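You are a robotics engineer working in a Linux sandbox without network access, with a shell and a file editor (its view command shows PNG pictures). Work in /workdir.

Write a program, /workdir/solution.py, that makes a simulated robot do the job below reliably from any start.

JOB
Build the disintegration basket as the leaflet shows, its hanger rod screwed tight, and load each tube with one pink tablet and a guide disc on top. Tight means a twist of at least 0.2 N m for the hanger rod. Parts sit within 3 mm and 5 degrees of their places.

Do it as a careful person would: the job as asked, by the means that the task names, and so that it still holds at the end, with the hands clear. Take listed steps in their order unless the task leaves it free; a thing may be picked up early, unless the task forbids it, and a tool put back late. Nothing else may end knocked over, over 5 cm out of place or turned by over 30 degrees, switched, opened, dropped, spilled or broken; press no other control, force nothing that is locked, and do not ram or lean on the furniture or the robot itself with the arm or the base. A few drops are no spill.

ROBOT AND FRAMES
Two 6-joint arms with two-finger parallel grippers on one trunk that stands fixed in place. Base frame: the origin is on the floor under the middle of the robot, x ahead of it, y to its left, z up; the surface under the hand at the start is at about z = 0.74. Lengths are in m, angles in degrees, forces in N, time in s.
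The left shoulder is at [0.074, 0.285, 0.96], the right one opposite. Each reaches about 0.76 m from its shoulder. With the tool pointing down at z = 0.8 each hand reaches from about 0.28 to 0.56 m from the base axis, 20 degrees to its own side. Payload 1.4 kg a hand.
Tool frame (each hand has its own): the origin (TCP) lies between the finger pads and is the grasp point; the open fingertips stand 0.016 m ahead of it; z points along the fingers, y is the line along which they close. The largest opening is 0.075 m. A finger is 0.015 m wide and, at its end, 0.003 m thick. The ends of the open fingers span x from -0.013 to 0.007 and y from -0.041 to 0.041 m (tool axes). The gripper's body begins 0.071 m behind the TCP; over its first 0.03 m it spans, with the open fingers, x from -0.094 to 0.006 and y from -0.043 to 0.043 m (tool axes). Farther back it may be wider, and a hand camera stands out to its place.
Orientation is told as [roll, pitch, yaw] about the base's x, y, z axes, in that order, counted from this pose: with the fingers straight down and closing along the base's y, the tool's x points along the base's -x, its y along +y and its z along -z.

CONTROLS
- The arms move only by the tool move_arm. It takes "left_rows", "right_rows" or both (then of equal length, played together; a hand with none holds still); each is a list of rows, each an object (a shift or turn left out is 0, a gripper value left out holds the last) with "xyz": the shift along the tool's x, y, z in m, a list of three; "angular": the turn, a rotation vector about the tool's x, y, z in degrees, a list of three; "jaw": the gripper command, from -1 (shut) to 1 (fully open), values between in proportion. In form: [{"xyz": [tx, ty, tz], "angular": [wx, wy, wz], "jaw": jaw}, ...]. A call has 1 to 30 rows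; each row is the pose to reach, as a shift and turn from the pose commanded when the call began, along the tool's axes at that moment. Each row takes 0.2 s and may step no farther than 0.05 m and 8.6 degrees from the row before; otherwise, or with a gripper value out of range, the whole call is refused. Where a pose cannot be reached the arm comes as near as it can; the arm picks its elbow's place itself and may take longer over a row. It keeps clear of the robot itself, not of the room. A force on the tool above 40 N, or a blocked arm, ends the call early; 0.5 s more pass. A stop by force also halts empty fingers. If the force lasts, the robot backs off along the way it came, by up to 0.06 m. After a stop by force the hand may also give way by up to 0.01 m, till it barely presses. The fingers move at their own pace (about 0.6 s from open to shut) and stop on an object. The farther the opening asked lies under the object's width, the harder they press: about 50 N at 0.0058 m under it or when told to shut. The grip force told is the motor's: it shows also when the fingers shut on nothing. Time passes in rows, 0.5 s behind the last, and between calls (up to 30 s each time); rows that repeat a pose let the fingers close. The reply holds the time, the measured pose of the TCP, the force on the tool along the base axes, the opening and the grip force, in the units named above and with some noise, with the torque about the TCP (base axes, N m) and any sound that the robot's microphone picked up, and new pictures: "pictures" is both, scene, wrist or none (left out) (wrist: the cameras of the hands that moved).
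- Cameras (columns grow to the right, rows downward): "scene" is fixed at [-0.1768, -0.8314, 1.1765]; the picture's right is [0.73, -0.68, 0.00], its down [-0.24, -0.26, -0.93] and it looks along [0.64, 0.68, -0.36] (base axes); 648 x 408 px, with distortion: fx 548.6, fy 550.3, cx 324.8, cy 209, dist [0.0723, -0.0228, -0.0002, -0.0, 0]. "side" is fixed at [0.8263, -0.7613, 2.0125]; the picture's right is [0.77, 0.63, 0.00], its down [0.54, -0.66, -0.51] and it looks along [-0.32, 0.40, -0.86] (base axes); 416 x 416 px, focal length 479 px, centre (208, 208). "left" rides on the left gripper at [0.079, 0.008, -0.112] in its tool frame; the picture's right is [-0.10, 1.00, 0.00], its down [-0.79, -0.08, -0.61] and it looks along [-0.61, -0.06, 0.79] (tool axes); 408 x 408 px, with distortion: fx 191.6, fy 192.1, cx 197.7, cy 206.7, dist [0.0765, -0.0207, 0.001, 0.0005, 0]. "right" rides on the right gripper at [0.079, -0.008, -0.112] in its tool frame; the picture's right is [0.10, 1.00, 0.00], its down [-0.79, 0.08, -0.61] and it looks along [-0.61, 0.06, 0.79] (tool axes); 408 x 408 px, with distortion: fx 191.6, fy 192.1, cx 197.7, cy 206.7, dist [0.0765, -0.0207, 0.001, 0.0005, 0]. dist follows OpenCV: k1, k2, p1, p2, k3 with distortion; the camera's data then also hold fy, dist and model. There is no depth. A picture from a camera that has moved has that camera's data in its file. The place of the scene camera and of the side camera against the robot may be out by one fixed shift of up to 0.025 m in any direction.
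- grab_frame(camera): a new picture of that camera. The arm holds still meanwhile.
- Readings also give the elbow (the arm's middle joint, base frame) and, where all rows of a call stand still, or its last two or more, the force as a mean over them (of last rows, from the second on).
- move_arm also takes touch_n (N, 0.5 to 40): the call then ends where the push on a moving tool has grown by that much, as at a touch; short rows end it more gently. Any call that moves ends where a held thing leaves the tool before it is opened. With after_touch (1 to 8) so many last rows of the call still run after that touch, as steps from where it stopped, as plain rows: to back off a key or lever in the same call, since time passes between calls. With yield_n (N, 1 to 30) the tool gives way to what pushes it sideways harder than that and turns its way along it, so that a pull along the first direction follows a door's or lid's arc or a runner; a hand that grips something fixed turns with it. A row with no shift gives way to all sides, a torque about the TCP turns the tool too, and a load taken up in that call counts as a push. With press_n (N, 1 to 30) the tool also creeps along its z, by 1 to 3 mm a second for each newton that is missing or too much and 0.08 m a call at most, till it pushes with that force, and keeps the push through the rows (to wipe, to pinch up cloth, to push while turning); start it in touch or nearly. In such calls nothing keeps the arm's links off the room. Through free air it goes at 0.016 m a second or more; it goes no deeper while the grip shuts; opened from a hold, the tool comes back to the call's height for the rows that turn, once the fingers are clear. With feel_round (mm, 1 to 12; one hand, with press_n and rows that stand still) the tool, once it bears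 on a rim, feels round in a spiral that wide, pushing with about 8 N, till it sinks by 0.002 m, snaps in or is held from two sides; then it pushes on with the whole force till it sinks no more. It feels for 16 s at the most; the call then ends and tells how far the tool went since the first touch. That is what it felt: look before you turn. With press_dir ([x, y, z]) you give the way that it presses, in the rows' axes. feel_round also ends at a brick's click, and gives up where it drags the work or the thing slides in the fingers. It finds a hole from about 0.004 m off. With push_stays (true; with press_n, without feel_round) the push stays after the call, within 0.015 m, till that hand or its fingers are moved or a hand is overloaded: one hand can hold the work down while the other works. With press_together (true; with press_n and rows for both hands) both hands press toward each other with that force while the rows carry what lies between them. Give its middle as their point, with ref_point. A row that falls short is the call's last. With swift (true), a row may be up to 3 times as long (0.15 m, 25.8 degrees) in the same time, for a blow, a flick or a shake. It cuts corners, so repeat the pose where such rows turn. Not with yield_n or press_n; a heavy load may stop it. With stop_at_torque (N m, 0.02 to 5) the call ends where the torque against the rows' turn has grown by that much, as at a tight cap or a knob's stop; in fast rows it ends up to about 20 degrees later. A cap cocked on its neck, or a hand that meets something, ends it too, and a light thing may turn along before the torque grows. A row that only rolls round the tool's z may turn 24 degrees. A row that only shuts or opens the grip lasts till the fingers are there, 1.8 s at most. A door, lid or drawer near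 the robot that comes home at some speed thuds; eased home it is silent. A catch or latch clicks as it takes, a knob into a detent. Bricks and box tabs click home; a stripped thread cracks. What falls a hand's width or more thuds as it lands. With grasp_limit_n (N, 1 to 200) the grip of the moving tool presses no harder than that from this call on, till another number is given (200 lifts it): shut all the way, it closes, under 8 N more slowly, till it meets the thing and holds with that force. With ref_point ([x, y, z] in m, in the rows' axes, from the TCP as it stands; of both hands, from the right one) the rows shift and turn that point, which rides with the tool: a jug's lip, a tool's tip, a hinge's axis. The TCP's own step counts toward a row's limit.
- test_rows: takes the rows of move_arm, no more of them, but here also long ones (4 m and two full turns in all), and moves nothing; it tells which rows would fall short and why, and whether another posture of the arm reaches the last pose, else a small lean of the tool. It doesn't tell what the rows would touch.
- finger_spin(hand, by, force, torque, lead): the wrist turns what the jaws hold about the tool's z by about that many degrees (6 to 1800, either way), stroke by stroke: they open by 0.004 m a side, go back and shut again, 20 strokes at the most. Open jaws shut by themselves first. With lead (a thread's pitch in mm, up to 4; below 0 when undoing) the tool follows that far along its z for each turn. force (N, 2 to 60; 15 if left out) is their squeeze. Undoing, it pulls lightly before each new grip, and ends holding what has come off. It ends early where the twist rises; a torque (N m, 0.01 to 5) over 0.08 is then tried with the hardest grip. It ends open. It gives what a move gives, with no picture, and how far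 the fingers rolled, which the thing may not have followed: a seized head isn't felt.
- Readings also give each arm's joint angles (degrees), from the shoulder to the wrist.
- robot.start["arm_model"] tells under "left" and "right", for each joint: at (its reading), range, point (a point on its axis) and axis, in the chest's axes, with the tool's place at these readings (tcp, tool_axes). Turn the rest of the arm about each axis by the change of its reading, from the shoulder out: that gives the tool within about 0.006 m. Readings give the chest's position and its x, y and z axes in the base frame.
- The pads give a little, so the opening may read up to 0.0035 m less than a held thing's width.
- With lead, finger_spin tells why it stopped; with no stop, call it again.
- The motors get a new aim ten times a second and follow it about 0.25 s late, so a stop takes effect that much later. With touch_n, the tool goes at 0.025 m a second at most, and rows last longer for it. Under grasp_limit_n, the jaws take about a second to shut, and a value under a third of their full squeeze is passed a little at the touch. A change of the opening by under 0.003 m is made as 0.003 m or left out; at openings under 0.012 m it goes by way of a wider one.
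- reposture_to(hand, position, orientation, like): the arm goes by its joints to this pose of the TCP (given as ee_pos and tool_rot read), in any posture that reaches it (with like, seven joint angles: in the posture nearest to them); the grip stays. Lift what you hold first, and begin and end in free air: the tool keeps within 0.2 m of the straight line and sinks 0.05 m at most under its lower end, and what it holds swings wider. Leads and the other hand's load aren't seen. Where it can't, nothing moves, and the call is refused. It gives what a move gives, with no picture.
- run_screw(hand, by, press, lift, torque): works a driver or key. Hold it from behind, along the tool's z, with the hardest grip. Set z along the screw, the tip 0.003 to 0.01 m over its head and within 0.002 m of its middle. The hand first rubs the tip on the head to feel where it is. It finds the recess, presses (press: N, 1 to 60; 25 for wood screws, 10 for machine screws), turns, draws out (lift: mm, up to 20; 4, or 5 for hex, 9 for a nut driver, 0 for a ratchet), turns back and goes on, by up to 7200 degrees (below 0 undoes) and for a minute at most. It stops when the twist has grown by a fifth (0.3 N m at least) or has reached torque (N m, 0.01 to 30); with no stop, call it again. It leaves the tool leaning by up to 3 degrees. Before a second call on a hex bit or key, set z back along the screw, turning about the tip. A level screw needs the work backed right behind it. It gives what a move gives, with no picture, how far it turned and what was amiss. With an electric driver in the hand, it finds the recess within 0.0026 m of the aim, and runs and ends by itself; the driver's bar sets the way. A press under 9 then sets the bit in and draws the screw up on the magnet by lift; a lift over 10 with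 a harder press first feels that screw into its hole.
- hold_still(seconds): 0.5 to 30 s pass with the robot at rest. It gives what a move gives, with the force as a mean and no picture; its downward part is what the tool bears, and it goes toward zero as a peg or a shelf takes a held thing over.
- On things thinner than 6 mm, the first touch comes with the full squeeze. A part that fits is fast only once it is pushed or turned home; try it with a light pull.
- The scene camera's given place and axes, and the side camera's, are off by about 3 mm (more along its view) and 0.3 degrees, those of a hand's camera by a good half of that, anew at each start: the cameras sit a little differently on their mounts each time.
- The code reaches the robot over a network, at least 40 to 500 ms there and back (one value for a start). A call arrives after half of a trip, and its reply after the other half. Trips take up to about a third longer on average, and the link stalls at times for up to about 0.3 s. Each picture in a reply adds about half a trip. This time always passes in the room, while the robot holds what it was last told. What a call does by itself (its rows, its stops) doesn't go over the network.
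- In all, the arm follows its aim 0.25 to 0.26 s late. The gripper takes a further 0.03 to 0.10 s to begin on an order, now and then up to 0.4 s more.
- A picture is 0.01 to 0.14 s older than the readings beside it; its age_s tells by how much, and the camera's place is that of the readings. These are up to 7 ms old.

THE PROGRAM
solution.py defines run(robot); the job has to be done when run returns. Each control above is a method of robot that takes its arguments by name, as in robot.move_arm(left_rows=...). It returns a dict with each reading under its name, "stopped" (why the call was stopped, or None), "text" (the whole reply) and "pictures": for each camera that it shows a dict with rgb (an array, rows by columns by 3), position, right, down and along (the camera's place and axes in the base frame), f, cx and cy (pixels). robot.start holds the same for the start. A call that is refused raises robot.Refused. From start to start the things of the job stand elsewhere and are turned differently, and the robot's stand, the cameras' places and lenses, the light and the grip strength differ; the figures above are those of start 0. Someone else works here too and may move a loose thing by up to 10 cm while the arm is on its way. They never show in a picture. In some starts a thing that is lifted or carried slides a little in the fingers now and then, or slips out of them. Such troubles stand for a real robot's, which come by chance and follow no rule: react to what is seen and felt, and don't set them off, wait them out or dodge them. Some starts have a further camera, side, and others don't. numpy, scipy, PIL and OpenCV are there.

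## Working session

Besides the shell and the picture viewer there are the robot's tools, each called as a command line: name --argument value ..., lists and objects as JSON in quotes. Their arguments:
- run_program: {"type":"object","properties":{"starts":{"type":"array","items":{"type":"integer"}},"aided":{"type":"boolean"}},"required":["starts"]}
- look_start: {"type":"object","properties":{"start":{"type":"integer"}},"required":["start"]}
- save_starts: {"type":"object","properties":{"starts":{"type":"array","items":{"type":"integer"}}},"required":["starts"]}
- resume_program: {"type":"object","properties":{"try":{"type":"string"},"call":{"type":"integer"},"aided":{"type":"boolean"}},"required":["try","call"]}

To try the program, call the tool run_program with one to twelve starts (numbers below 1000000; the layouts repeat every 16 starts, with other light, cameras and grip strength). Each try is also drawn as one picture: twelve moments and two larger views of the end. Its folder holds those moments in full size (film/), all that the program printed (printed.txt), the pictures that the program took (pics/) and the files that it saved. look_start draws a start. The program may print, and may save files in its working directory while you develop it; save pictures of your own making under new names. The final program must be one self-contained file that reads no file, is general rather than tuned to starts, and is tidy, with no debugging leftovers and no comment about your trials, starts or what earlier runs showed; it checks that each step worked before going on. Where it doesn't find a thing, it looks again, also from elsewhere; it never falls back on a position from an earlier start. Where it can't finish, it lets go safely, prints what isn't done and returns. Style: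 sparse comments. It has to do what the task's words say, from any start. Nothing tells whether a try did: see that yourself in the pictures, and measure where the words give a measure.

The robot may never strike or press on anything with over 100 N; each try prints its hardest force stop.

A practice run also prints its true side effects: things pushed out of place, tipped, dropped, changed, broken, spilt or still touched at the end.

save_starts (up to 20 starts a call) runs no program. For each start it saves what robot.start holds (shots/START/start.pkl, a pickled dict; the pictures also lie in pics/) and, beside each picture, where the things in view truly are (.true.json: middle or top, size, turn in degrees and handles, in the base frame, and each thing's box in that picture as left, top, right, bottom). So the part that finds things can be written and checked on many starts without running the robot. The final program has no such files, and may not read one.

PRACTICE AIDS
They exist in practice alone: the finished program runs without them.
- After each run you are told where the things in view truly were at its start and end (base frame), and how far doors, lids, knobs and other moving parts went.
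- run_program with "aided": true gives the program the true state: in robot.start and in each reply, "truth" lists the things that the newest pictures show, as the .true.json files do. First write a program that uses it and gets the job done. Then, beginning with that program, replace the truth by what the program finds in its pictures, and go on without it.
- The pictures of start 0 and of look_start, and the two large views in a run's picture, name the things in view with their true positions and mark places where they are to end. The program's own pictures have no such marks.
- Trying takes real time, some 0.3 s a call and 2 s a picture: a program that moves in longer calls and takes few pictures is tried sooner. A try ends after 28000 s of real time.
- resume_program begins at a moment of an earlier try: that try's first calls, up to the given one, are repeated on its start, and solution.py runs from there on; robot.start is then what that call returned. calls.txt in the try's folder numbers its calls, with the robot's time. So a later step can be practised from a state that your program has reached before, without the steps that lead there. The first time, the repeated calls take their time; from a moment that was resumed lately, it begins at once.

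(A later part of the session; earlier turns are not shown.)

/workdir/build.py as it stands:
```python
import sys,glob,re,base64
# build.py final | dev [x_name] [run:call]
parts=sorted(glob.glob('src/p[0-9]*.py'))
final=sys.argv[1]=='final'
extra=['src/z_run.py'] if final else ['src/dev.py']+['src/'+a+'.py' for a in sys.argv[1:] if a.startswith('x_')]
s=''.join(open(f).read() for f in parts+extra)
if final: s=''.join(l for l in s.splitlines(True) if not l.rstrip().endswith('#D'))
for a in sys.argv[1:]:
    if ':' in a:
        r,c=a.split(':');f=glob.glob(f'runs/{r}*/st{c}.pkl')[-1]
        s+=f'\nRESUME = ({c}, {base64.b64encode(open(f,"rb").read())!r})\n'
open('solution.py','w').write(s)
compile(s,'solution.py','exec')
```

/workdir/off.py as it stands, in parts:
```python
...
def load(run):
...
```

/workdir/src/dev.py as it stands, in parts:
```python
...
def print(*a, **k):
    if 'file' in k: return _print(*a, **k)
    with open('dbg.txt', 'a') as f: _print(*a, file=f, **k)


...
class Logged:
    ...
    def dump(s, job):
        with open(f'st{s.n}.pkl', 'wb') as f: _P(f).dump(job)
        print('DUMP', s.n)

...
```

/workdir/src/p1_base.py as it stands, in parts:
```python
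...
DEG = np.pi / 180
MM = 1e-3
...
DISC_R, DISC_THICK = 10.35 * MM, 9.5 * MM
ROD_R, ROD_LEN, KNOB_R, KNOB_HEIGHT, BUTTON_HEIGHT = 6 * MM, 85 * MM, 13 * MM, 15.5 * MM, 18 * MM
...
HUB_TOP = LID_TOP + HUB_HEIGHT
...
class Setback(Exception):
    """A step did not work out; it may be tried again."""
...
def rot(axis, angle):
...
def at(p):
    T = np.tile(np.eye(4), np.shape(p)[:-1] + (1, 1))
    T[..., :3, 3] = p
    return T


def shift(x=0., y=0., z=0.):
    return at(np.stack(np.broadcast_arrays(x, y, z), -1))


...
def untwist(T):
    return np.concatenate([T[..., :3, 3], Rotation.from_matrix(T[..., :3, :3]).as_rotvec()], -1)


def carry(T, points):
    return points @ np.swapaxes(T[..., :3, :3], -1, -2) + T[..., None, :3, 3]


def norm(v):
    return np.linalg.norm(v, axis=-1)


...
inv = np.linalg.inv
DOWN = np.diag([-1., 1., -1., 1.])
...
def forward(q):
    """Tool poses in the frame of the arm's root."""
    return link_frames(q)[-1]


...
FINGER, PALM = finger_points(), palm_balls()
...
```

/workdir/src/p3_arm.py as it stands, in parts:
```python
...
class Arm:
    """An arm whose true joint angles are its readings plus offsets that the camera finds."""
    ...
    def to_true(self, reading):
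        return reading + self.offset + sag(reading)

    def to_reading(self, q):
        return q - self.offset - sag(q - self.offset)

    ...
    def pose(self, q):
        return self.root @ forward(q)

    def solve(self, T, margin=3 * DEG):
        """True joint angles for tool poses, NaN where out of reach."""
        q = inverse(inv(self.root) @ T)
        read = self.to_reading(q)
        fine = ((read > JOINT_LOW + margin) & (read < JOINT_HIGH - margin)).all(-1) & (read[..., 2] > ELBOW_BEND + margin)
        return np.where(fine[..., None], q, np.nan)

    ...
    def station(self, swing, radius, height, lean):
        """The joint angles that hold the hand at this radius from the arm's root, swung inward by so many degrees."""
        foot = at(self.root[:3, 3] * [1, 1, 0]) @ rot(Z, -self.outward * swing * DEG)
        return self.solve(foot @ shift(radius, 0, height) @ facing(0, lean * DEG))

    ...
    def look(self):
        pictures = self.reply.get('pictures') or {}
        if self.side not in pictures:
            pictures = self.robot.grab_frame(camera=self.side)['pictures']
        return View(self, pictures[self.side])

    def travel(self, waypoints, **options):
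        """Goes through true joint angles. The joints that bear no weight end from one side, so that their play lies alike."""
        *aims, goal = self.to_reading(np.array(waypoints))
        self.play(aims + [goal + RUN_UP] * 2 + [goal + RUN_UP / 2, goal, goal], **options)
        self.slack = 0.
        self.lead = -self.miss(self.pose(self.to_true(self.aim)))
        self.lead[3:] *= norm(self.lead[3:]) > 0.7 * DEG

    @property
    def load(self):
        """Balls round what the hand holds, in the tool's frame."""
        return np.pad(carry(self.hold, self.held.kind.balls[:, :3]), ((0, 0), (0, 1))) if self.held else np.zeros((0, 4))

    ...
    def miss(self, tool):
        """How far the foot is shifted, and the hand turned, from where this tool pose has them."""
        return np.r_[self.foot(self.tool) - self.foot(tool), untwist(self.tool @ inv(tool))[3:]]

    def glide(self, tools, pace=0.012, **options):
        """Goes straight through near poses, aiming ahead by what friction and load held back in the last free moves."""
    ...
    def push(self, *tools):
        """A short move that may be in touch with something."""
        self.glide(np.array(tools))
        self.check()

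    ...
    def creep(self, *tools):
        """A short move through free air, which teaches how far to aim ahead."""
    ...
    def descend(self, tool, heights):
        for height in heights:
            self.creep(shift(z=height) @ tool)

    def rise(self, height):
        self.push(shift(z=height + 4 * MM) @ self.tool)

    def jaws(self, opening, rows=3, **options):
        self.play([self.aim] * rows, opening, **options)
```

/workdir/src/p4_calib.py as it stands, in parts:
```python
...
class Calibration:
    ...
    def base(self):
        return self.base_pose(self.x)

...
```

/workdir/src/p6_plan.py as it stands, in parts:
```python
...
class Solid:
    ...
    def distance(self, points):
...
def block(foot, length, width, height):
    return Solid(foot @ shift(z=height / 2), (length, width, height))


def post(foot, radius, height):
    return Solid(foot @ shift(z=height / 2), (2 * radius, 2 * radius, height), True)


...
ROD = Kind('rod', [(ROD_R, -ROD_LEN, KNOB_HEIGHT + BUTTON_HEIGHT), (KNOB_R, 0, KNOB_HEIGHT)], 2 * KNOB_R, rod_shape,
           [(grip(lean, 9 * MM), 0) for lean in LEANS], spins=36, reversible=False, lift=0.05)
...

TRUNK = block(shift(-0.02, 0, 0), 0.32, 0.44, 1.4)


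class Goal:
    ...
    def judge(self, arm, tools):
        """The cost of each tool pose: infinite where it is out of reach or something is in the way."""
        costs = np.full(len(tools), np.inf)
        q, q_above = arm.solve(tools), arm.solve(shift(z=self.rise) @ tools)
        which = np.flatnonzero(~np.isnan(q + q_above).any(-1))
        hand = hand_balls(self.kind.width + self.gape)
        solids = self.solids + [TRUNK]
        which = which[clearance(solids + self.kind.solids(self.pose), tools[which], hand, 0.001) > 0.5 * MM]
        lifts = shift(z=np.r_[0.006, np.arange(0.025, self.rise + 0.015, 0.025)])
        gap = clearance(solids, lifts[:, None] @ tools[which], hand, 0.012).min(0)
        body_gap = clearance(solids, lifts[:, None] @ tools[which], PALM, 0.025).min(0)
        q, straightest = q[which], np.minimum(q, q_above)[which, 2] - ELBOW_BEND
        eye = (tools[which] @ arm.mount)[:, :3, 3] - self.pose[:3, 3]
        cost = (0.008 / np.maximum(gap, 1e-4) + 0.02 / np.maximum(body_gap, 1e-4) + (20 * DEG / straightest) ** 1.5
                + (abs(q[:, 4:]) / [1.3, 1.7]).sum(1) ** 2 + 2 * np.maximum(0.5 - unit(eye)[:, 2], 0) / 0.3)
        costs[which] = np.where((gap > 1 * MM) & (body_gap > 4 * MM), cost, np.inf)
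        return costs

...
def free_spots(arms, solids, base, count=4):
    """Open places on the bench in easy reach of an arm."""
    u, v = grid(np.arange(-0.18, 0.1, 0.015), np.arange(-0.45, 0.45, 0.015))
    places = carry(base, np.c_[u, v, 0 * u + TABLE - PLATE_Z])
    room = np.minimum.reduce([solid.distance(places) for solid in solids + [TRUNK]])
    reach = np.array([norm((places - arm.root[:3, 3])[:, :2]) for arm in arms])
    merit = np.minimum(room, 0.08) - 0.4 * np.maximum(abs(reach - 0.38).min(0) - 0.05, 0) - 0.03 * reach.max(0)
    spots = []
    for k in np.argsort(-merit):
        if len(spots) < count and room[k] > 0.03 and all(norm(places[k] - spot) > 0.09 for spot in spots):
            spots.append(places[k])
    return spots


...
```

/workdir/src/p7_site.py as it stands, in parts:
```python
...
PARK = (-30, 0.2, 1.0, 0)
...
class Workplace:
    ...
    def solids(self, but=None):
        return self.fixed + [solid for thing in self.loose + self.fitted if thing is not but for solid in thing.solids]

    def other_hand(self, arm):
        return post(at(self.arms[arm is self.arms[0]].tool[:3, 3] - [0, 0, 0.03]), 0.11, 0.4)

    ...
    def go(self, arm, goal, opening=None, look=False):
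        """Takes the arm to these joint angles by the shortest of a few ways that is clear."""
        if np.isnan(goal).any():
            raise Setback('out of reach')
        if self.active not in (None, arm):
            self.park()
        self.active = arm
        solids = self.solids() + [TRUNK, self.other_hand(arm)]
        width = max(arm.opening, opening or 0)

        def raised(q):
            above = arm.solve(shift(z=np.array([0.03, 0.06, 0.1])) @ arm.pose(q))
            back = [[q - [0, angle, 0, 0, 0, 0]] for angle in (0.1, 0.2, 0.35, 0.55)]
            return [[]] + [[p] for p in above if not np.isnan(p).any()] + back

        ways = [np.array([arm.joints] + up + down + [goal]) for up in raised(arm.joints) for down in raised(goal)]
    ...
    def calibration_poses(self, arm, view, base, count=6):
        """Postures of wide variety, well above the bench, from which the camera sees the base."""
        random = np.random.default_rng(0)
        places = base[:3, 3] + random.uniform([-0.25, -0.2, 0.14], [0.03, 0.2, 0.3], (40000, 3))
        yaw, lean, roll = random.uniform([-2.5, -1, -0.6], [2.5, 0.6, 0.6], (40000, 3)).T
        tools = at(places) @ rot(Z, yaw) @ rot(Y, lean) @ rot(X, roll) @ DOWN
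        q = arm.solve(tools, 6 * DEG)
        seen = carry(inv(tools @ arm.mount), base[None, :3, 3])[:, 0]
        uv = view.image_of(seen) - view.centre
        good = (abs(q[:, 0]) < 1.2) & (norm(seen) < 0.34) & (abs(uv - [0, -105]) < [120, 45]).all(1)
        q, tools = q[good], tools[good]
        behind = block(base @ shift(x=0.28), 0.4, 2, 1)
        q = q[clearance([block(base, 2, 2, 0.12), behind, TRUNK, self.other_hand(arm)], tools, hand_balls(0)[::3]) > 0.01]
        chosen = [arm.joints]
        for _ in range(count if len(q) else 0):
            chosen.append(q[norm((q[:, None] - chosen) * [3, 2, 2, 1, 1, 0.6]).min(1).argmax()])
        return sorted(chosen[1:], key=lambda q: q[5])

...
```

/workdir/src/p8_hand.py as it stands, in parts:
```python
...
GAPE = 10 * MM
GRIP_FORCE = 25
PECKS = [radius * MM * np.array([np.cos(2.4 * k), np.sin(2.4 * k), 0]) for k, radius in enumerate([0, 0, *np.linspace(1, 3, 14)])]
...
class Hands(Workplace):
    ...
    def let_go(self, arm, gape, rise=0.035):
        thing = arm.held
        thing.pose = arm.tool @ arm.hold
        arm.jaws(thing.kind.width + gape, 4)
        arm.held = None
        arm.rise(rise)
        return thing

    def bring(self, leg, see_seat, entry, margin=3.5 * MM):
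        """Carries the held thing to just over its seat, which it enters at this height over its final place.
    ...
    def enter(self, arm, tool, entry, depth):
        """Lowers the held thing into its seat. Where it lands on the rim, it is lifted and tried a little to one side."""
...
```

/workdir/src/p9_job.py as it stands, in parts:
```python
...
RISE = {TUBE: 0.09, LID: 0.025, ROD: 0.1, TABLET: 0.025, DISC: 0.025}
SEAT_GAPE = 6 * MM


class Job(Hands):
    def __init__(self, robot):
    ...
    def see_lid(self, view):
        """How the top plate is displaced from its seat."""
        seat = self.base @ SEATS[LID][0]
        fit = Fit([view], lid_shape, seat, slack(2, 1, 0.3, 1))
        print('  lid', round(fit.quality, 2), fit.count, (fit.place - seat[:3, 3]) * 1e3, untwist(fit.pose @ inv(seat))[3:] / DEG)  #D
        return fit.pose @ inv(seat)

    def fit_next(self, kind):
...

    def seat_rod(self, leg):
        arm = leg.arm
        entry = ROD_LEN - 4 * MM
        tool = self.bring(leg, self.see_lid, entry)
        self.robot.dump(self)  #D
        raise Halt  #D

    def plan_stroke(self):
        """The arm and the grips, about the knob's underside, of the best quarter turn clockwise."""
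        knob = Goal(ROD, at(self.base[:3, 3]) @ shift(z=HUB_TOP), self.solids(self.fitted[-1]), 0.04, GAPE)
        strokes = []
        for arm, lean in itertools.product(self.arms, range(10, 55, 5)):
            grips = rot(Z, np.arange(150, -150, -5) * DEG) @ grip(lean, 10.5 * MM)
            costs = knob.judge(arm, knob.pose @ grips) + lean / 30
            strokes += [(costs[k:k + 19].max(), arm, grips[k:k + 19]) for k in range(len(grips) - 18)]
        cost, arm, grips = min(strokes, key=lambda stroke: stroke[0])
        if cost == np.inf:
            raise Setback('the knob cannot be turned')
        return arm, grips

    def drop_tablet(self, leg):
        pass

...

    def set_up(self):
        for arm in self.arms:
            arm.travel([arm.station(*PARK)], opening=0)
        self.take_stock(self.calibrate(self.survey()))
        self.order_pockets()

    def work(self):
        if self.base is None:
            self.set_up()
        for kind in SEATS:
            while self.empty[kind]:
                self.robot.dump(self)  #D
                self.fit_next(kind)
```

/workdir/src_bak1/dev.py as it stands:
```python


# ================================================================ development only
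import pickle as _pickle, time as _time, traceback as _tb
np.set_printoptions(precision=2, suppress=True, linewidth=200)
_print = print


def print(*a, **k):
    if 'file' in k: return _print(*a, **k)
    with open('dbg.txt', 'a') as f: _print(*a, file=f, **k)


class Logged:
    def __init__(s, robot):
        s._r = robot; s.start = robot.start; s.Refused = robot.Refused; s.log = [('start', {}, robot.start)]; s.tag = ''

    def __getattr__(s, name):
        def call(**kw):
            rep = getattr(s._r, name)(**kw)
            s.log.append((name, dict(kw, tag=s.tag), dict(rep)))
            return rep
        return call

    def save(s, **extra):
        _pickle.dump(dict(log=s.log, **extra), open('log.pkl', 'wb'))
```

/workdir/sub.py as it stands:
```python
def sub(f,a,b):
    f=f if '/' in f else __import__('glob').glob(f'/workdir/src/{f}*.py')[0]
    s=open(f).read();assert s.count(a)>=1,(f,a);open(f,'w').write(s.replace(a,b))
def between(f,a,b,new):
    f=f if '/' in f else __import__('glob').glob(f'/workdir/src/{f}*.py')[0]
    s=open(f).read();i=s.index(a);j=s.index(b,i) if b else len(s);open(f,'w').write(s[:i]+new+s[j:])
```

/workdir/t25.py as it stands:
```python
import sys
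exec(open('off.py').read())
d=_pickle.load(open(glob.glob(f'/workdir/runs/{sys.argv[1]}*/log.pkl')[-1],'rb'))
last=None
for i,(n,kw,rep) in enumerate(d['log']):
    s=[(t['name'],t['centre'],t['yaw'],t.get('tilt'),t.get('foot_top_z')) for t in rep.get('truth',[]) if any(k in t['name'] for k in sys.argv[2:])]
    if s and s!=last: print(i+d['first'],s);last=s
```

```bash
cd /workdir && grep -v glide runs/019*/dbg.txt | cut -c1-200 | head -60; python t25.py 019 rod foot top
```

```text
0.0248 37.9 [0.02, -0.05, 0.03]
STEP 1 [-0.   -0.   -0.44] [-0.03, -0.02, 0.09] [-0.9, -2.4, -0.6] [-0.01  0.1  -0.25  0.18 -0.09 -0.41] 
STEP 2 [-0.01 -0.01 -0.94] [0.01, 0.12, 0.16] [1.8, 0.4, 0.0] [-0.02  0.13 -0.32  0.28 -0.21 -0.9 ] 
STEP 3 [-0.1   0.04 -1.15] [0.02, 0.08, 0.2] [1.7, 0.0, 0.7] [-0.01  0.3  -0.63  0.58 -0.37 -1.69] 
STEP 4 [-0.1   0.03 -1.75] [-0.03, 0.04, 0.27] [2.5, 0.3, 1.1] [-0.03  0.3  -0.65  0.64 -0.47 -2.09] 
STEP 5 [-0.11  0.02 -2.75] [-0.08, 0.07, 0.32] [3.7, 1.5, 2.2] [-0.03  0.29 -0.61  0.6  -0.46 -2.1 ] 
STEP 6 [-0.12  0.01 -3.67] [0.05, -0.01, 0.32] [2.5, 1.0, 0.4] [-0.02  0.29 -0.62  0.6  -0.47 -2.18] 
STEP 7 [-0.13  0.   -4.58] [0.03, -0.07, 0.29] [-1.5, -0.7, 0.7] [-0.02  0.3  -0.63  0.6  -0.49 -2.28] 
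STEP 8 [-0.14 -0.01 -5.58] [0.03, -0.06, 0.28] [-0.5, -0.5, 0.1] [-0.02  0.28 -0.61  0.58 -0.48 -2.29] 
STEP 9 [-0.23  0.04 -6.36] [0.03, -0.06, 0.38] [-0.6, -1.6, -0.1] [-0.05  0.42 -0.86  0.8  -0.5  -2.52] 
STEP 10 [-0.19  0.11 -7.55] [0.04, -0.07, 0.37] [-0.5, -0.3, -0.1] [-0.04  0.42 -0.86  0.8  -0.53 -2.32] 
STEP 11 [-0.2   0.1  -8.26] [0.0, -0.04, 0.39] [0.9, -1.2, 0.5] [-0.04  0.43 -0.88  0.82 -0.61 -2.61] 
STEP 12 [-0.2   0.09 -9.3 ] [-0.02, 0.0, 0.39] [1.2, -0.1, 0.4] [-0.01  0.42 -0.86  0.8  -0.59 -2.58] 
STEP 13 [ -0.29   0.14 -10.3 ] [0.07, -0.08, 0.38] [-2.3, -2.1, 0.6] [-0.01  0.55 -1.09  0.99 -0.56 -2.6 ] 
STEP 14 [ -0.3    0.13 -11.12] [0.04, 0.0, 0.4] [0.3, -0.1, -0.3] [ 0.01  0.53 -1.05  0.97 -0.6  -2.77] 
STEP 15 [ -0.31   0.12 -12.01] [0.04, 0.01, 0.41] [-1.5, -2.3, 0.6] [-0.01  0.54 -1.07  0.97 -0.63 -2.89] 
time: 882.8
left_ee_pos: [0.244, 0.4081, 1.001]
left_tool_rot: [0.9, -2.6, 29.9]
left_wrist_force: [0.1, 0.1, 0.0]
left_mean force: [-0.04, 0.04, -0.23]
left_torque: [-0.01, 0.03, 0.04]
left_width: 0.0347
left_finger_force: 0.1
left_joint angles: [-29.8, -5.4, 0.0, 104.6, 78.3, 90.9, 0.2]
left_elbow: [0.0559, 0.2979, 1.2231]
right_ee_pos: [0.4492, -0.0101, 0.8792]
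right_tool_rot: [-0.6, -15.9, 50.7]
right_wrist_force: [-1.5, -2.3, 0.6]
right_mean force: [-1.72, -2.26, 0.28]
right_torque: [0.04, 0.01, 0.41]
right_width: 0.0248
right_finger_force: 37.9
right_joint angles: [36.8, 46.2, 0.0, 62.2, 56.0, 86.8, -13.4]
right_elbow: [0.2291, -0.1741, 1.1431]
right joints allow a turn about the tool's z of: [130.0, -110.0]
chest position: [-0.0001, -0.0001, 0.9601]
chest axes: [[1.0, 0.0, 0.0], [0.0, 1.0, 0.0], [0.0, 0.0, 1.0]]
DUMP 406
387 [('top plate', [0.45, -0.01, 0.845], 149.0, 0, [0.832, 0.857]), ('hanger rod', [0.45, -0.01, 0.83], -71.0, 0, [0.771, 0.888])]
390 [('top plate', [0.45, -0.01, 0.845], 148.0, 0, [0.832, 0.857]), ('hanger rod', [0.45, -0.01, 0.83], -71.0, 0, [0.771, 0.888])]
391 [('top plate', [0.45, -0.01, 0.845], 148.0, 0, [0.832, 0.857]), ('hanger rod', [0.45, -0.01, 0.83], -72.0, 0, [0.771, 0.888])]
393 [('top plate', [0.45, -0.01, 0.845], 148.0, 0, [0.832, 0.857]), ('hanger rod', [0.45, -0.01, 0.83], -73.0, 0, [0.771, 0.888])]
394 [('top plate', [0.45, -0.01, 0.845], 148.0, 0, [0.832, 0.857]), ('hanger rod', [0.45, -0.01, 0.83], -74.0, 0, [0.771, 0.888])]
395 [('top plate', [0.45, -0.01, 0.845], 148.0, 0, [0.832, 0.857]), ('hanger rod', [0.45, -0.01, 0.83], -75.0, 0, [0.771, 0.888])]
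396 [('top plate', [0.45, -0.01, 0.845], 148.0, 0, [0.832, 0.857]), ('hanger rod', [0.45, -0.01, 0.83], -76.0, 0, [0.771, 0.888])]
397 [('top plate', [0.45, -0.01, 0.845], 148.0, 0, [0.832, 0.857]), ('hanger rod', [0.45, -0.01, 0.83], -77.0, 0, [0.771, 0.888])]
398 [('top plate', [0.45, -0.01, 0.845], 148.0, 0, [0.832, 0.857]), ('hanger rod', [0.45, -0.01, 0.83], -78.0, 0, [0.771, 0.888])]
399 [('top plate', [0.45, -0.01, 0.845], 148.0, 0, [0.832, 0.857]), ('hanger rod', [0.45, -0.01, 0.83], -79.0, 0, [0.771, 0.888])]
400 [('top plate', [0.45, -0.01, 0.845], 148.0, 0, [0.832, 0.857]), ('hanger rod', [0.45, -0.01, 0.83], -80.0, 0, [0.771, 0.888])]
401 [('top plate', [0.45, -0.01, 0.845], 148.0, 0, [0.832, 0.857]), ('hanger rod', [0.45, -0.01, 0.83], -81.0, 0, [0.771, 0.888])]
403 [('top plate', [0.45, -0.01, 0.845], 148.0, 0, [0.832, 0.857]), ('hanger rod', [0.45, -0.01, 0.83], -82.0, 0, [0.771, 0.888])]
```

```bash
cd /workdir && rm -rf src_bak2 && cp -r src src_bak2 && cat > e.py <<'E'
exec(open('sub.py').read())
sub('p3','''        self.slack = 0.
        self.lead = -self.miss(self.pose(self.to_true(self.aim)))
        self.lead[3:] *= norm(self.lead[3:]) > 0.7 * DEG
''','''        self.slack = 0.
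        self.take_lead()

    def take_lead(self):
        """Aims ahead from now on by what the hand now falls short."""
        self.lead = -self.miss(self.pose(self.to_true(self.aim)))
        self.lead[3:] *= norm(self.lead[3:]) > 0.7 * DEG
''')
sub('p8','''        arm.held = None
        arm.rise(rise)
''','''        arm.held = None
        arm.take_lead()
        arm.rise(rise)
''')
between('p9','    def seat_rod(self, leg):','    def plan_stroke','''    def seat_rod(self, leg):
        arm = leg.arm
        entry = ROD_LEN - 4 * MM
        tool = self.bring(leg, self.see_lid, entry)
        self.enter(arm, tool, entry, 8 * MM)
        for height in (0.06, 0.04, 0.02):
            arm.push(shift(z=height) @ tool)
            arm.lead *= 0.6
        for aside in PECKS:
            arm.push(at(aside) @ shift(z=-6 * MM) @ tool)
            print('  stud', arm.miss(tool)[:3] * 1e3)  #D
            if arm.miss(tool)[2] < 3 * MM:
                break
            arm.push(shift(z=15 * MM) @ tool)
        else:
            raise Setback('the rod does not go onto the stud')
        self.let_go(arm, GAPE, 0.04)

''')
between('p9','    def drop_tablet','    def set_up','''    def tighten(self):
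        """Turns the knob in quarter turns, and slowly once it resists, until the twist is well over what is asked."""
        arm, grips = self.plan_stroke()
        knob = self.base[:3, 3] + [0, 0, HUB_TOP]
        self.robot.tag = 'knob'  #D
        view = self.go(arm, arm.solve(shift(z=0.04) @ at(knob) @ grips[0]), ROD.width + GAPE, look=True)
        tools = at(carry(self.see_lid(view), knob[None])[0]) @ grips
        arm.descend(tools[0], (0.02, 0.008, 0.003))
        for stroke in range(MOST_STROKES):
            arm.creep(shift(z=MM) @ tools[0])
            arm.jaws(0, 4, grasp_limit_n=GRIP_FORCE + 8)
            reached = 0
            if self.grips(arm, ROD):
                arm.glide(shift(z=-2 * MM) @ tools[1:], pace=0.035, stop_at_torque=0.25)
                reached = norm(untwist(inv(tools) @ arm.tool)[:, 3:]).argmin()
                while reached < len(tools) - 1 and not self.tight:
                    reached += 1
                    arm.glide(tools[[reached]])
                    self.tight = arm.reply[arm.side + '_torque'][2] > TIGHT_READING
                    print('  snug', reached, arm.reply[arm.side + '_torque'])  #D
            print('STROKE', stroke, reached, arm.opening, arm.reply[arm.side + '_torque'])  #D
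            arm.aim = arm.reading
            arm.jaws(ROD.width + GAPE)
            if self.tight or not reached:
                break
            arm.glide(tools[reached::-1], pace=0.035)
        arm.take_lead()
        arm.rise(0.04)
        if not self.tight:
            raise Setback('the rod did not come tight')

    def drop_tablet(self, leg):
        arm = leg.arm
        self.bring(leg, self.see_lid, 0, 0)
        self.let_go(arm, SEAT_GAPE, 0.025)
        self.robot.tag = 'out'  #D
        self.see_lid(arm.look())

    def drop_disc(self, leg):
        arm = leg.arm
        entry = DISC_THICK / 2 - 2.2 * MM
        tool = self.bring(leg, self.see_lid, entry, 2.5 * MM)
        self.enter(arm, tool, entry, 3.5 * MM)
        self.let_go(arm, SEAT_GAPE, 0.025)
        self.robot.tag = 'out'  #D
        self.see_lid(arm.look())

''')
sub('p9','''SEAT_GAPE = 6 * MM
''','''SEAT_GAPE = 6 * MM
MOST_STROKES = 30
TIGHT_READING = 0.36  # N m, with up to 0.1 of joint friction in it
''')
sub('p9','''                self.fit_next(kind)
''','''                self.fit_next(kind)
            if kind is ROD and not self.tight:
                self.tighten()
''')
E
python e.py && cat > src/x_1.py <<'E'


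def main(job):
    job.empty[ROD] = []
    job.tight = True
    job.work()
E
python build.py dev x_1 019:406
```

```text
(no output)
```

resume_program --try "019_start33" --call 406 --aided true

```text
start 33: the program ran to its end; ended at 893 s after 1 calls; force stops 0; side effects: none; picture: runs/020_start33/film.png
truly, at the start (base frame, m): basket tube middle [0.637, 0.297, 0.779], turned 123.0 degrees; pink test tablet middle [0.325, 0.004, 0.743], turned 130.0 degrees; guide disc middle [0.389, -0.171, 0.759], turned -77.0 degrees; basket tube middle [0.428, 0.116, 0.779], turned 140.0 degrees; pink test tablet middle [0.528, -0.242, 0.743], turned 159.0 degrees; guide disc middle [0.399, -0.216, 0.759], turned -77.0 degrees; basket tube middle [0.596, -0.061, 0.779], turned 158.0 degrees; pink test tablet middle [0.503, -0.126, 0.743], turned 41.0 degrees; guide disc middle [0.41, -0.261, 0.759], turned -77.0 degrees; basket tube middle [0.52, 0.389, 0.779], turned 62.0 degrees; pink test tablet middle [0.373, -0.252, 0.749], turned -6.0 degrees; guide disc middle [0.42, -0.306, 0.759], turned -77.0 degrees; basket tube middle [0.276, 0.033, 0.779], turned -45.0 degrees; pink test tablet middle [0.266, -0.331, 0.743], turned -142.0 degrees; guide disc middle [0.43, -0.351, 0.759], turned -77.0 degrees; basket tube middle [0.5, 0.103, 0.779], turned -65.0 degrees
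truly, at the end (base frame, m): basket tube middle [0.423, -0.025, 0.799], turned 62.0 degrees; pink test tablet middle [0.325, 0.004, 0.743], turned 130.0 degrees; guide disc middle [0.389, -0.171, 0.759], turned -77.0 degrees; basket tube middle [0.477, 0.005, 0.799], turned 128.0 degrees; guide disc middle [0.399, -0.216, 0.759], turned -77.0 degrees; basket tube middle [0.423, 0.006, 0.799], turned 167.0 degrees; pink test tablet middle [0.503, -0.126, 0.743], turned 41.0 degrees; guide disc middle [0.41, -0.261, 0.759], turned -77.0 degrees; basket tube middle [0.451, 0.021, 0.799], turned 20.0 degrees; pink test tablet middle [0.373, -0.252, 0.749], turned -6.0 degrees; guide disc middle [0.42, -0.306, 0.759], turned -77.0 degrees; basket tube middle [0.477, -0.027, 0.799], turned -26.0 degrees; pink test tablet middle [0.266, -0.331, 0.743], turned -142.0 degrees; guide disc middle [0.43, -0.351, 0.759], turned -77.0 degrees; basket tube middle [0.45, -0.041, 0.799], turned -66.0 degrees; pink test tablet middle [0.343, -0.318, 0.749], turned 15.0 degrees
Traceback (most recent call last):
  File "solution.py", line 1653, in run
    main(job)
    ~~~~^^^^^
  File "solution.py", line 1665, in main
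    job.work()
    ~~~~~~~~^^
  File "solution.py", line 1588, in work
    self.fit_next(kind)
    ~~~~~~~~~~~~~^^^^^^
  File "solution.py", line 1464, in fit_next
    self.pick(thing, leg)
    ~~~~~~~~~^^^^^^^^^^^^
  File "solution.py", line 1317, in pick
    views = [self.go(arm, arm.solve(shift(z=kind.lift) @ leg.pick), kind.width + GAPE, look=True)]
             ~~~~~~~^^^^^^^^^^^^^^^^^^^^^^^^^^^^^^^^^^^^^^^^^^^^^^^^^^^^^^^^^^^^^^^^^^^^^^^^^^^^^
  File "solution.py", line 1201, in go
    arm.check()
    ~~~~~~~~~^^
  File "solution.py", line 603, in check
    raise Setback(f'the {self.side} arm was stopped: {self.stopped}')
<run_path>.Setback: the right arm was stopped: right hand out of reach, approached as far as the arm can
```

```bash
cd /workdir && cat runs/020*/printed.txt; grep -v "glide\|DUMP" runs/020*/dbg.txt | cut -c1-130 | head -150
```

```text
Traceback (most recent call last):
  File "solution.py", line 1653, in run
    main(job)
    ~~~~^^^^^
  File "solution.py", line 1665, in main
    job.work()
    ~~~~~~~~^^
  File "solution.py", line 1588, in work
    self.fit_next(kind)
    ~~~~~~~~~~~~~^^^^^^
  File "solution.py", line 1464, in fit_next
    self.pick(thing, leg)
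    ~~~~~~~~~^^^^^^^^^^^^
  File "solution.py", line 1317, in pick
    views = [self.go(arm, arm.solve(shift(z=kind.lift) @ leg.pick), kind.width + GAPE, look=True)]
             ~~~~~~~^^^^^^^^^^^^^^^^^^^^^^^^^^^^^^^^^^^^^^^^^^^^^^^^^^^^^^^^^^^^^^^^^^^^^^^^^^^^^
  File "solution.py", line 1201, in go
    arm.check()
    ~~~~~~~~~^^
  File "solution.py", line 603, in check
    raise Setback(f'the {self.side} arm was stopped: {self.stopped}')
<run_path>.Setback: the right arm was stopped: right hand out of reach, approached as far as the arm can
TABLET 1 [ 257.73 -331.25  743.04] ('right', np.float64(4.8), True, np.float64(29.925868064326814), np.float64(29.99999999999999))
  go right 3 -0.002 [ 255. -331.  794.] [ -8. -13. 167.  -4.   1.   2.]
```

```bash
cd /workdir && cat > t26.py <<'E'
import sys
exec(open('off.py').read())
d=_pickle.load(open(glob.glob(f'/workdir/runs/{sys.argv[1]}*/log.pkl')[-1],'rb'))
for c in sys.argv[2:]:
    n,kw,rep=d['log'][int(c)-d['first']]
    print(n,{k:(len(v) if k.endswith('rows') else v) for k,v in kw.items()}); print(rep['text'])
E
python t26.py 020 407
```

```text
move_arm {'right_rows': 18, 'pictures': 'wrist', 'tag': 'hover'}
time: 892.5
left_ee_pos: [0.244, 0.4081, 1.001]
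left_tool_rot: [0.9, -2.6, 29.9]
left_wrist_force: [-0.3, 0.1, 0.4]
left_torque: [0.02, 0.02, 0.0]
left_width: 0.0347
left_finger_force: 0.0
left_joint angles: [-29.8, -5.4, 0.0, 104.6, 78.3, 90.9, 0.2]
left_elbow: [0.0559, 0.2979, 1.2231]
right_ee_pos: [0.2839, -0.3115, 0.8121]
right_tool_rot: [-1.6, -29.3, -5.8]
right_wrist_force: [-1.3, -0.1, 1.6]
right_torque: [0.0, 0.05, 0.02]
right_width: 0.0217
right_finger_force: 0.0
right_joint angles: [-0.8, -12.3, 0.0, 159.9, 3.4, 94.1, 4.4]
right_elbow: [0.024, -0.2988, 1.218]
right hand out of reach, approached as far as the arm can: row 14 (row 14: the arm would meet the robot's body; short by 0.041 m and 5.0 degrees)
right joints allow a turn about the tool's z of: [120.0, -130.0]
chest position: [-0.0001, -0.0001, 0.9601]
chest axes: [[1.0, 0.0, 0.0], [0.0, 1.0, 0.0], [0.0, 0.0, 1.0]]
```

View /workdir/runs/020_start33/film.png

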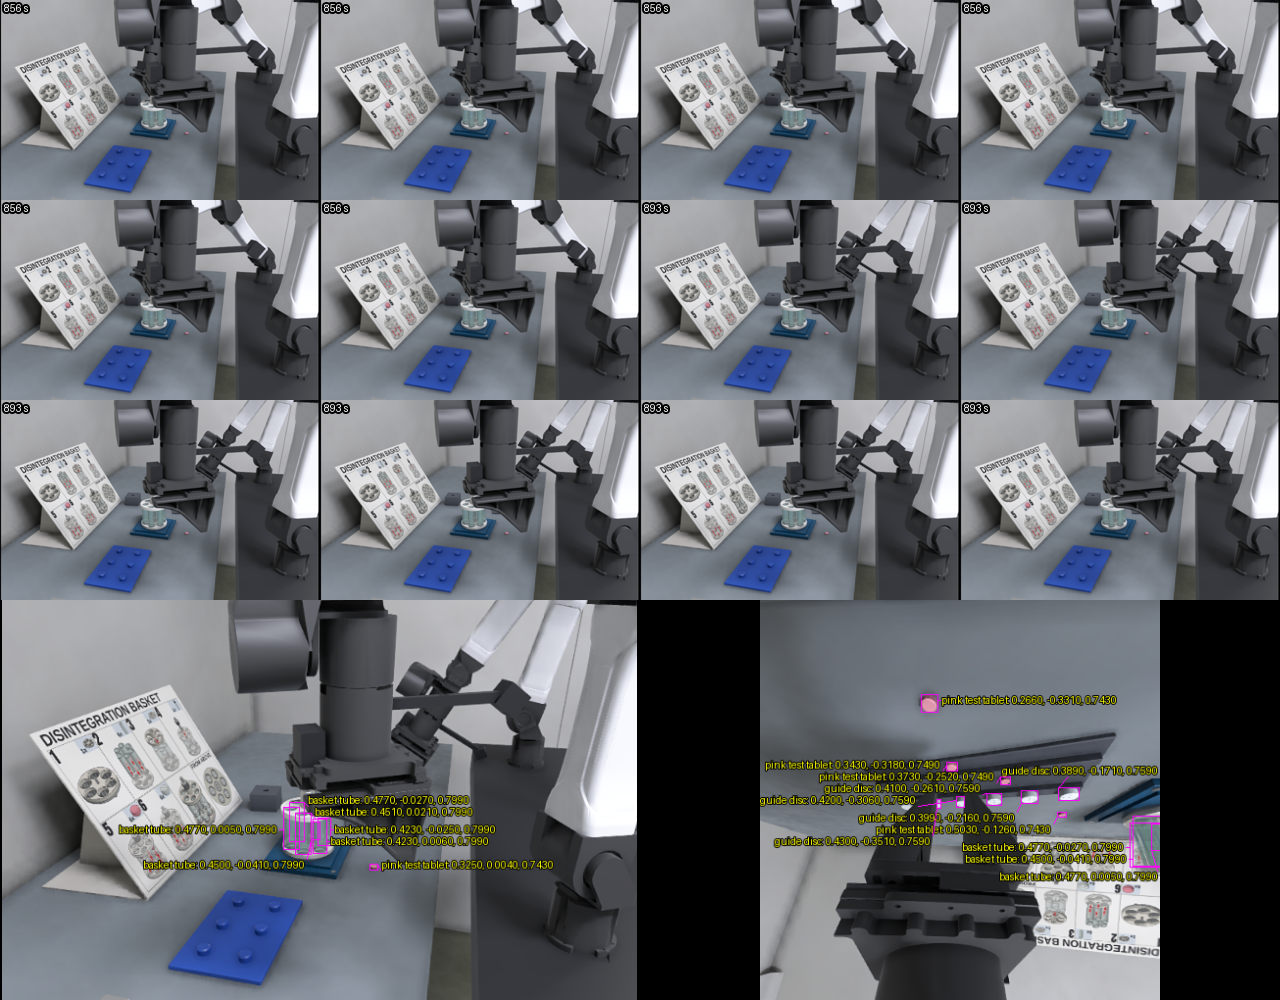

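```bash
cd /workdir && cat > src/x_2.py <<'E'


def run(robot):
    import json
    rng = np.random.default_rng(1)
    out = []
    arms = [Arm(robot, s) for s in ('left', 'right')]
    for a in arms: a.travel([a.station(*PARK)], opening=0.035)
    for a in arms:
        n = 0
        while n < 250:
            p = rng.uniform([.17, -.1, .745], [.4, .6, .98]) * [1, a.outward, 1]
            T = at(p) @ rot(Z, rng.uniform(-3, 3)) @ rot(Y, -rng.uniform(0, 70) * DEG) @ DOWN @ rot(Z, rng.normal(0, .3))
            q = a.solve(T)
            if np.isnan(q).any(): continue
            b = carry(T, PALM[:, :3])
            if (b[:, 0] - PALM[:, 3]).min() > .19 or (b[:, 0] - PALM[:, 3]).min() < .08: continue
            n += 1
            path = np.linspace(a.aim, a.to_reading(q), 9)[1:]
            moves = untwist(inv(forward(a.aim)) @ forward(path))
            rows = [{'xyz': m[:3].tolist(), 'angular': (m[3:] / DEG).tolist()} for m in moves]
            try:
                r = robot.test_rows(**{a.side + '_rows': rows})
                out.append((a.side, path.tolist(), r['text']))
            except robot.Refused as e:
                out.append((a.side, path.tolist(), 'REFUSED ' + str(e)))
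    json.dump(out, open('probe.json', 'w'))
E
python build.py dev x_2
```

```text
(no output)
```

run_program --starts '[33]' --aided true

```text
start 33: the program ran to its end; ended at 224 s after 502 calls; force stops 0; side effects: none; picture: runs/021_start33/film.png
truly, at the start (base frame, m): basket tube middle [0.637, 0.297, 0.779], turned 123.0 degrees; pink test tablet middle [0.325, 0.004, 0.743], turned 130.0 degrees; guide disc middle [0.389, -0.171, 0.759], turned -77.0 degrees; basket tube middle [0.428, 0.116, 0.779], turned 140.0 degrees; pink test tablet middle [0.528, -0.242, 0.743], turned 159.0 degrees; guide disc middle [0.399, -0.216, 0.759], turned -77.0 degrees; basket tube middle [0.596, -0.061, 0.779], turned 158.0 degrees; pink test tablet middle [0.503, -0.126, 0.743], turned 41.0 degrees; guide disc middle [0.41, -0.261, 0.759], turned -77.0 degrees; basket tube middle [0.52, 0.389, 0.779], turned 62.0 degrees; pink test tablet middle [0.373, -0.252, 0.749], turned -6.0 degrees; guide disc middle [0.42, -0.306, 0.759], turned -77.0 degrees; basket tube middle [0.276, 0.033, 0.779], turned -45.0 degrees; pink test tablet middle [0.266, -0.331, 0.743], turned -142.0 degrees; guide disc middle [0.43, -0.351, 0.759], turned -77.0 degrees; basket tube middle [0.5, 0.103, 0.779], turned -65.0 degrees
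truly, at the end (base frame, m): basket tube middle [0.637, 0.297, 0.779], turned 123.0 degrees; pink test tablet middle [0.325, 0.004, 0.743], turned 130.0 degrees; guide disc middle [0.389, -0.171, 0.759], turned -77.0 degrees; basket tube middle [0.428, 0.116, 0.779], turned 140.0 degrees; pink test tablet middle [0.528, -0.242, 0.743], turned 159.0 degrees; guide disc middle [0.399, -0.216, 0.759], turned -77.0 degrees; basket tube middle [0.596, -0.061, 0.779], turned 158.0 degrees; pink test tablet middle [0.503, -0.126, 0.743], turned 41.0 degrees; guide disc middle [0.41, -0.261, 0.759], turned -77.0 degrees; basket tube middle [0.52, 0.389, 0.779], turned 62.0 degrees; pink test tablet middle [0.373, -0.252, 0.749], turned -6.0 degrees; guide disc middle [0.42, -0.306, 0.759], turned -77.0 degrees; basket tube middle [0.276, 0.033, 0.779], turned -45.0 degrees; pink test tablet middle [0.266, -0.331, 0.743], turned -142.0 degrees; guide disc middle [0.43, -0.351, 0.759], turned -77.0 degrees; basket tube middle [0.5, 0.103, 0.779], turned -65.0 degrees
```

```bash
cd /workdir && python -c "
import json,glob,re,collections
o=json.load(open(glob.glob('runs/021*/probe.json')[0]))
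for x in o[:8]: print(x[2][:500]);print()
c=collections.Counter(re.sub(r'[-0-9.]+','#',x[2])[:230] for x in o)
for k,v in c.most_common(12): print(v,k)
"
```

```text
every row is in reach

every row is in reach

every row is in reach

every row is in reach

left hand would fall short: row 7, 8 (row 7: the arm would meet the robot's body; short by 0.032 m and 7.0 degrees; no clear posture reaches the last pose from here; it does with the tool turned by [-21.0, 17.0, -12.0] degrees about the base axes)

every row is in reach

every row is in reach

left hand would fall short: row 8 (row 8: the arm would meet the robot's body; short by 0.007 m and 2.0 degrees; no clear posture reaches the last pose from here; it does with the tool turned by [-3.0, 11.0, -10.0] degrees about the base axes)

402 every row is in reach
28 left hand would fall short: row # (row #: the arm would meet the robot's body; short by # m and # degrees; no clear posture reaches the last pose from here; it does with the tool turned by [#, #, #] degrees about the base axes)
16 right hand would fall short: row # (row #: the arm would meet the robot's body; short by # m and # degrees; no clear posture reaches the last pose from here; it does with the tool turned by [#, #, #] degrees about the base axes)
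12 left hand would fall short: row #, # (row #: the arm would meet the robot's body; short by # m and # degrees; no clear posture reaches the last pose from here; it does with the tool turned by [#, #, #] degrees about the base axes)
10 left hand would fall short: row # (row #: the arm would meet the robot's body; short by # m and # degrees; no clear posture reaches the last pose from here)
7 right hand would fall short: row # (row #: the arm would meet the robot's body; short by # m and # degrees; no clear posture reaches the last pose from here)
4 right hand would fall short: row #, # (row #: the arm would meet the robot's body; short by # m and # degrees; no clear posture reaches the last pose from here; it does with the tool turned by [#, #, #] degrees about the base axes
3 left hand would fall short: row # (row #: joint # at its end (# is at the shoulder); short by # m and # degrees; another posture of the arm reaches the last pose)
2 left hand would fall short: row #, # (row #: the arm would meet the robot's body; short by # m and # degrees; no clear posture reaches the last pose from here)
2 right hand would fall short: row # (row #: joint # at its end (# is at the shoulder); short by # m and # degrees; another posture of the arm reaches the last pose)
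2 right hand would fall short: row #, #, # (row #: the arm would meet the robot's body; short by # m and # degrees; no clear posture reaches the last pose from here; it does with the tool turned by [#, #, #] degrees about the base a
1 left hand would fall short: row #, #, # (row #: the arm would meet the robot's body; short by # m and # degrees; no clear posture reaches the last pose from here; it does with the tool turned by [#, #, #] degrees about the base ax
```

```bash
cd /workdir && cat > t27.py <<'E'
exec(open('off.py').read())
import re
o=json.load(open(glob.glob('runs/021*/probe.json')[0]))
Q=[];Yy=[];S=[]
for side,path,text in o:
    m=re.search(r'short: row ([0-9, ]+) \(row (\d+): ([^;]*)',text)
    if m and 'body' not in m.group(3): print(side,(np.array(path)[int(m.group(2))-1]/DEG).round(),m.group(3)); continue
    first=int(m.group(2))-1 if m else 8
    for k in range(3,min(first+1,8)): Q.append(path[k]);Yy.append(k==first);S.append(1 if side=='left' else -1)
Q=np.array(Q);Yy=np.array(Yy);S=np.array(S)
T=at(np.c_[0*S+.06,.3*S,0*S+.96])@forward(Q)
P=carry(T,PALM[:,:3]);P[...,1]*=S[:,None]
def sd(x,top,w): return (block(shift(x-.2,0,top-1),.4,2*w,1).distance(P)-PALM[:,3]).min(1)
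def tr(x,w): return (block(shift(x-.2,0,0),.4,2*w,1.4).distance(P)-PALM[:,3]).min(1)
res=[]
for x in np.arange(.1,.17,.005):
  for top in np.arange(.85,.98,.01):
    for w in (.3,.34,.38,.42,.46,.5):
        d=sd(x,top,w); res.append((((d<0)!=Yy).sum(),((d>0)&Yy).sum(),round(x,3),round(top,2),w))
print(sorted(res)[:10],Yy.sum(),len(Yy))
_,_,x,top,w=sorted(res)[0]
d=sd(x,top,w)
for i in np.flatnonzero((d<0)!=Yy):
    j=(P[i,:,0]-PALM[:,3]).argmin();print(Yy[i],round(d[i],3),j,P[i,j]*1e3,(Q[i]/DEG).round())
E
python t27.py
```

```text
left [-55.  23.  93.  61.  45. 107.] joint 4 at its end (1 is at the shoulder)
left [-50. -10. 143.  46.   1. 113.] joint 6 at its end (1 is at the shoulder)
left [-34.  -0. 153.   9.  63. 114.] joint 6 at its end (1 is at the shoulder)
left [-40.  20. 141.  23.  23. 111.] joint 6 at its end (1 is at the shoulder)
left [-64.  29. 114.  32.  33.  99.] joint 6 at its end (1 is at the shoulder)
left [-60.  19. 103.  58.   8.  91.] joint 6 at its end (1 is at the shoulder)
right [  57.   22.  104.   65.  -39. -100.] joint 6 at its end (1 is at the shoulder)
right [  58.   23.  124.   21.  -42. -100.] joint 6 at its end (1 is at the shoulder)
right [  54.   16.  121.   46.  -10. -107.] joint 6 at its end (1 is at the shoulder)
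[(np.int64(40), np.int64(32), np.float64(0.155), np.float64(0.86), 0.42), (np.int64(41), np.int64(31), np.float64(0.155), np.float64(0.86), 0.46), (np.int64(44), np.int64(37), np.float64(0.15), np.float64(0.86), 0.42), (np.int64(44), np.int64(41), np.float64(0.155), np.float64(0.85), 0.46), (np.int64(44), np.int64(43), np.float64(0.155), np.float64(0.85), 0.42), (np.int64(45), np.int64(31), np.float64(0.155), np.float64(0.86), 0.5), (np.int64(45), np.int64(36), np.float64(0.15), np.float64(0.86), 0.46), (np.int64(45), np.int64(41), np.float64(0.16), np.float64(0.85), 0.42), (np.int64(47), np.int64(39), np.float64(0.155), np.float64(0.86), 0.38), (np.int64(48), np.int64(32), np.float64(0.16), np.float64(0.86), 0.42)] 89 2420
True 0.017 47 [127.59 421.84 895.29] [ 16. -11. 157.  37.  20.  70.]
True 0.02 47 [ 98.73 525.73 860.21] [ 61.   6. 142.  47.  37. 109.]
False -0.0 47 [138.76 303.9  877.56] [-25.   1. 157.  14.  11.  24.]
True 0.121 48 [111.28 281.87 996.76] [ 24. -49. 144.  51. -13. -25.]
False -0.002 48 [149.06  83.4  875.61] [-46.   9. 136.  48. -32. -96.]
True 0.036 0 [165.94 -36.49 928.01] [-57.  35. 104.  48.  41.  74.]
True 0.023 0 [164.28  54.92 933.78] [-47.   2. 144.  18.  29.  47.]
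True 0.099 48 [117.17 339.93 975.21] [ 32. -46. 148.  34.  -2.  -3.]
True 0.004 47 [148.77 457.82 849.26] [ 35.  -5. 156.  35.  37. 101.]
True 0.013 48 [101.24 -75.06 919.46] [ -65.   22.  118.   37.   -7. -106.]
False -0.005 42 [ 155.18  -40.98 1006.76] [ -74.   27.  104.   56.  -64. -115.]
True 0.097 48 [132.65 318.33 973.6 ] [ 11. -40. 147.  34.  -6.  -4.]
True 0.011 0 [ 123.24 -117.78  883.7 ] [-74.  44.  84.  51.   0.  66.]
True 0.118 47 [ 104.9   305.08 1011.92] [-24. -27. 141.  58.  11.  17.]
True 0.044 32 [145.43 -35.92 929.86] [-68.  17. 116.  19.  14.  16.]
True 0.093 48 [123.97 273.7  971.72] [  2. -38. 146.  46. -27. -28.]
True 0.05 33 [128.84  41.04 937.91] [-69.  11. 123.  36.  -1.  11.]
True 0.048 0 [123.02 -99.46 951.59] [-69.  30.  98.  41.  23.  62.]
True 0.119 48 [122.07 317.43 995.38] [ 15. -38. 142.  43.  -2.  -4.]
True 0.069 48 [124.76 347.01 947.11] [ 16. -30. 151.  29.  -3.   8.]
False -0.004 47 [128.3  304.27 871.53] [ -9. -31. 169.   2. -10.   7.]
True 0.061 47 [124.39 358.37 959.86] [-15. -25. 153.  47.   7.  41.]
True 0.01 33 [151.78 155.83 914.58] [-45. -14. 156.  12.  23.  31.]
True 0.008 0 [142.99  -9.37 880.28] [-65.  24. 119.  35.   1.  62.]
True 0.035 6 [109.41 123.29 944.74] [ 49. -20. 155.  26. -25. -76.]
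True 0.026 48 [112.88 375.82 903.78] [  3. -28. 163.  37. -20. -53.]
True 0.061 47 [134.13 307.26 950.44] [-21.  -9. 146.  37.   1.  12.]
False -0.005 47 [105.42 -83.32 873.9 ] [71. 41. 87. 64. 36. 90.]
True 0.007 48 [130.13  23.52 901.05] [ 67.  35. 101.  33.  -1.  15.]
False -0.008 47 [127.29 114.65 876.97] [ 42.  19. 132.  66.  30.  98.]
True 0.02 48 [139.81 132.13 897.56] [ 68.  10. 134.  12.   4.  -7.]
False -0.003 42 [180.72  52.69 982.2 ] [ 64.   8. 145. -21.  31.   3.]
True 0.078 47 [109.3  360.55 959.23] [-28. -54. 155.  24.  45.   4.]
True 0.002 0 [125.35 423.17 888.68] [-36. -11. 161.  24.  16.  91.]
True 0.05 6 [125.95 152.55 944.69] [ 44.  -2. 141.  51. -20. -99.]
True 0.046 48 [128.75  64.78 926.56] [ 69.  20. 114.  27.  -2.   4.]
True 0.111 47 [126.42 288.78 992.12] [ -9. -25. 140.  53.  28.  25.]
False -0.003 47 [122.8  287.17 872.93] [ -4. -20. 165.   6.   3.  12.]
True 0.083 47 [119.61 279.98 981.74] [-19. -21. 146.  49.   4.  22.]
True 0.083 47 [138.85 276.2  960.49] [  6. -44. 150.  33.  25.  20.]
```

```bash
cd /workdir && cat >> t27.py <<'E'
print('---')
from scipy.optimize import differential_evolution
def dist(p):
    x,top,w,r,h,tx,tw=p
    return np.minimum.reduce([sd(x,top,w),tr(tx,tw),(post(shift(.06,.3,0),r,h).distance(P)-PALM[:,3]).min(1)])
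def f(p):
    d=dist(p);return 30*np.maximum(d[Yy],0).sum()+np.maximum(-d[~Yy],0).sum()
r=differential_evolution(f,[(.12,.2),(.84,.95),(.35,.55),(.04,.14),(.95,1.2),(.1,.2),(.05,.25)],maxiter=30,popsize=8,seed=0,polish=False)
print(r.x*1e3,r.fun);d=dist(r.x);print(np.sort(d[Yy])[-5:]*1e3,np.sort(d[~Yy])[:25]*1e3,(d[~Yy]<0).sum())
E
python t27.py | sed -n '/---/,$p'
```

```text
---
[153.78 920.76 425.85  65.5  997.75 100.23  55.16] 2.0824022374902493
[0.15 0.42 0.87 0.97 2.16] [-62.86 -60.53 -51.75 -46.98 -44.85 -43.93 -42.49 -42.48 -41.49 -39.74 -38.66 -36.73 -34.73 -34.32 -33.24 -33.05 -33.04 -32.14 -32.01 -31.45 -31.03 -28.57 -27.88 -27.84 -24.4 ] 135
```

```bash
cd /workdir && cat > e.py <<'E'
exec(open('sub.py').read())
sub('p6','''TRUNK = block(shift(-0.02, 0, 0), 0.32, 0.44, 1.4)
''','''BODY = [block(shift(-0.02), 0.32, 0.44, 1.4), block(shift(), 0.325, 0.87, 0.92),
        *(post(shift(0.06, y), 0.075, 1.01) for y in (-0.3, 0.3))]
''')
sub('p6','self.solids + [TRUNK]','self.solids + BODY')
sub('p6','solids + [TRUNK])','solids + BODY)') if 0 else None
sub('p6','for solid in solids + [TRUNK]','for solid in solids + BODY')
sub('p7','self.solids() + [TRUNK, self.other_hand(arm)]','self.solids() + BODY + [self.other_hand(arm)]')
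sub('p7','behind, TRUNK, self','behind, *BODY, self')
E
python e.py; grep -n TRUNK src/p*; python build.py dev x_1 019:406
```

```text
(no output)
```

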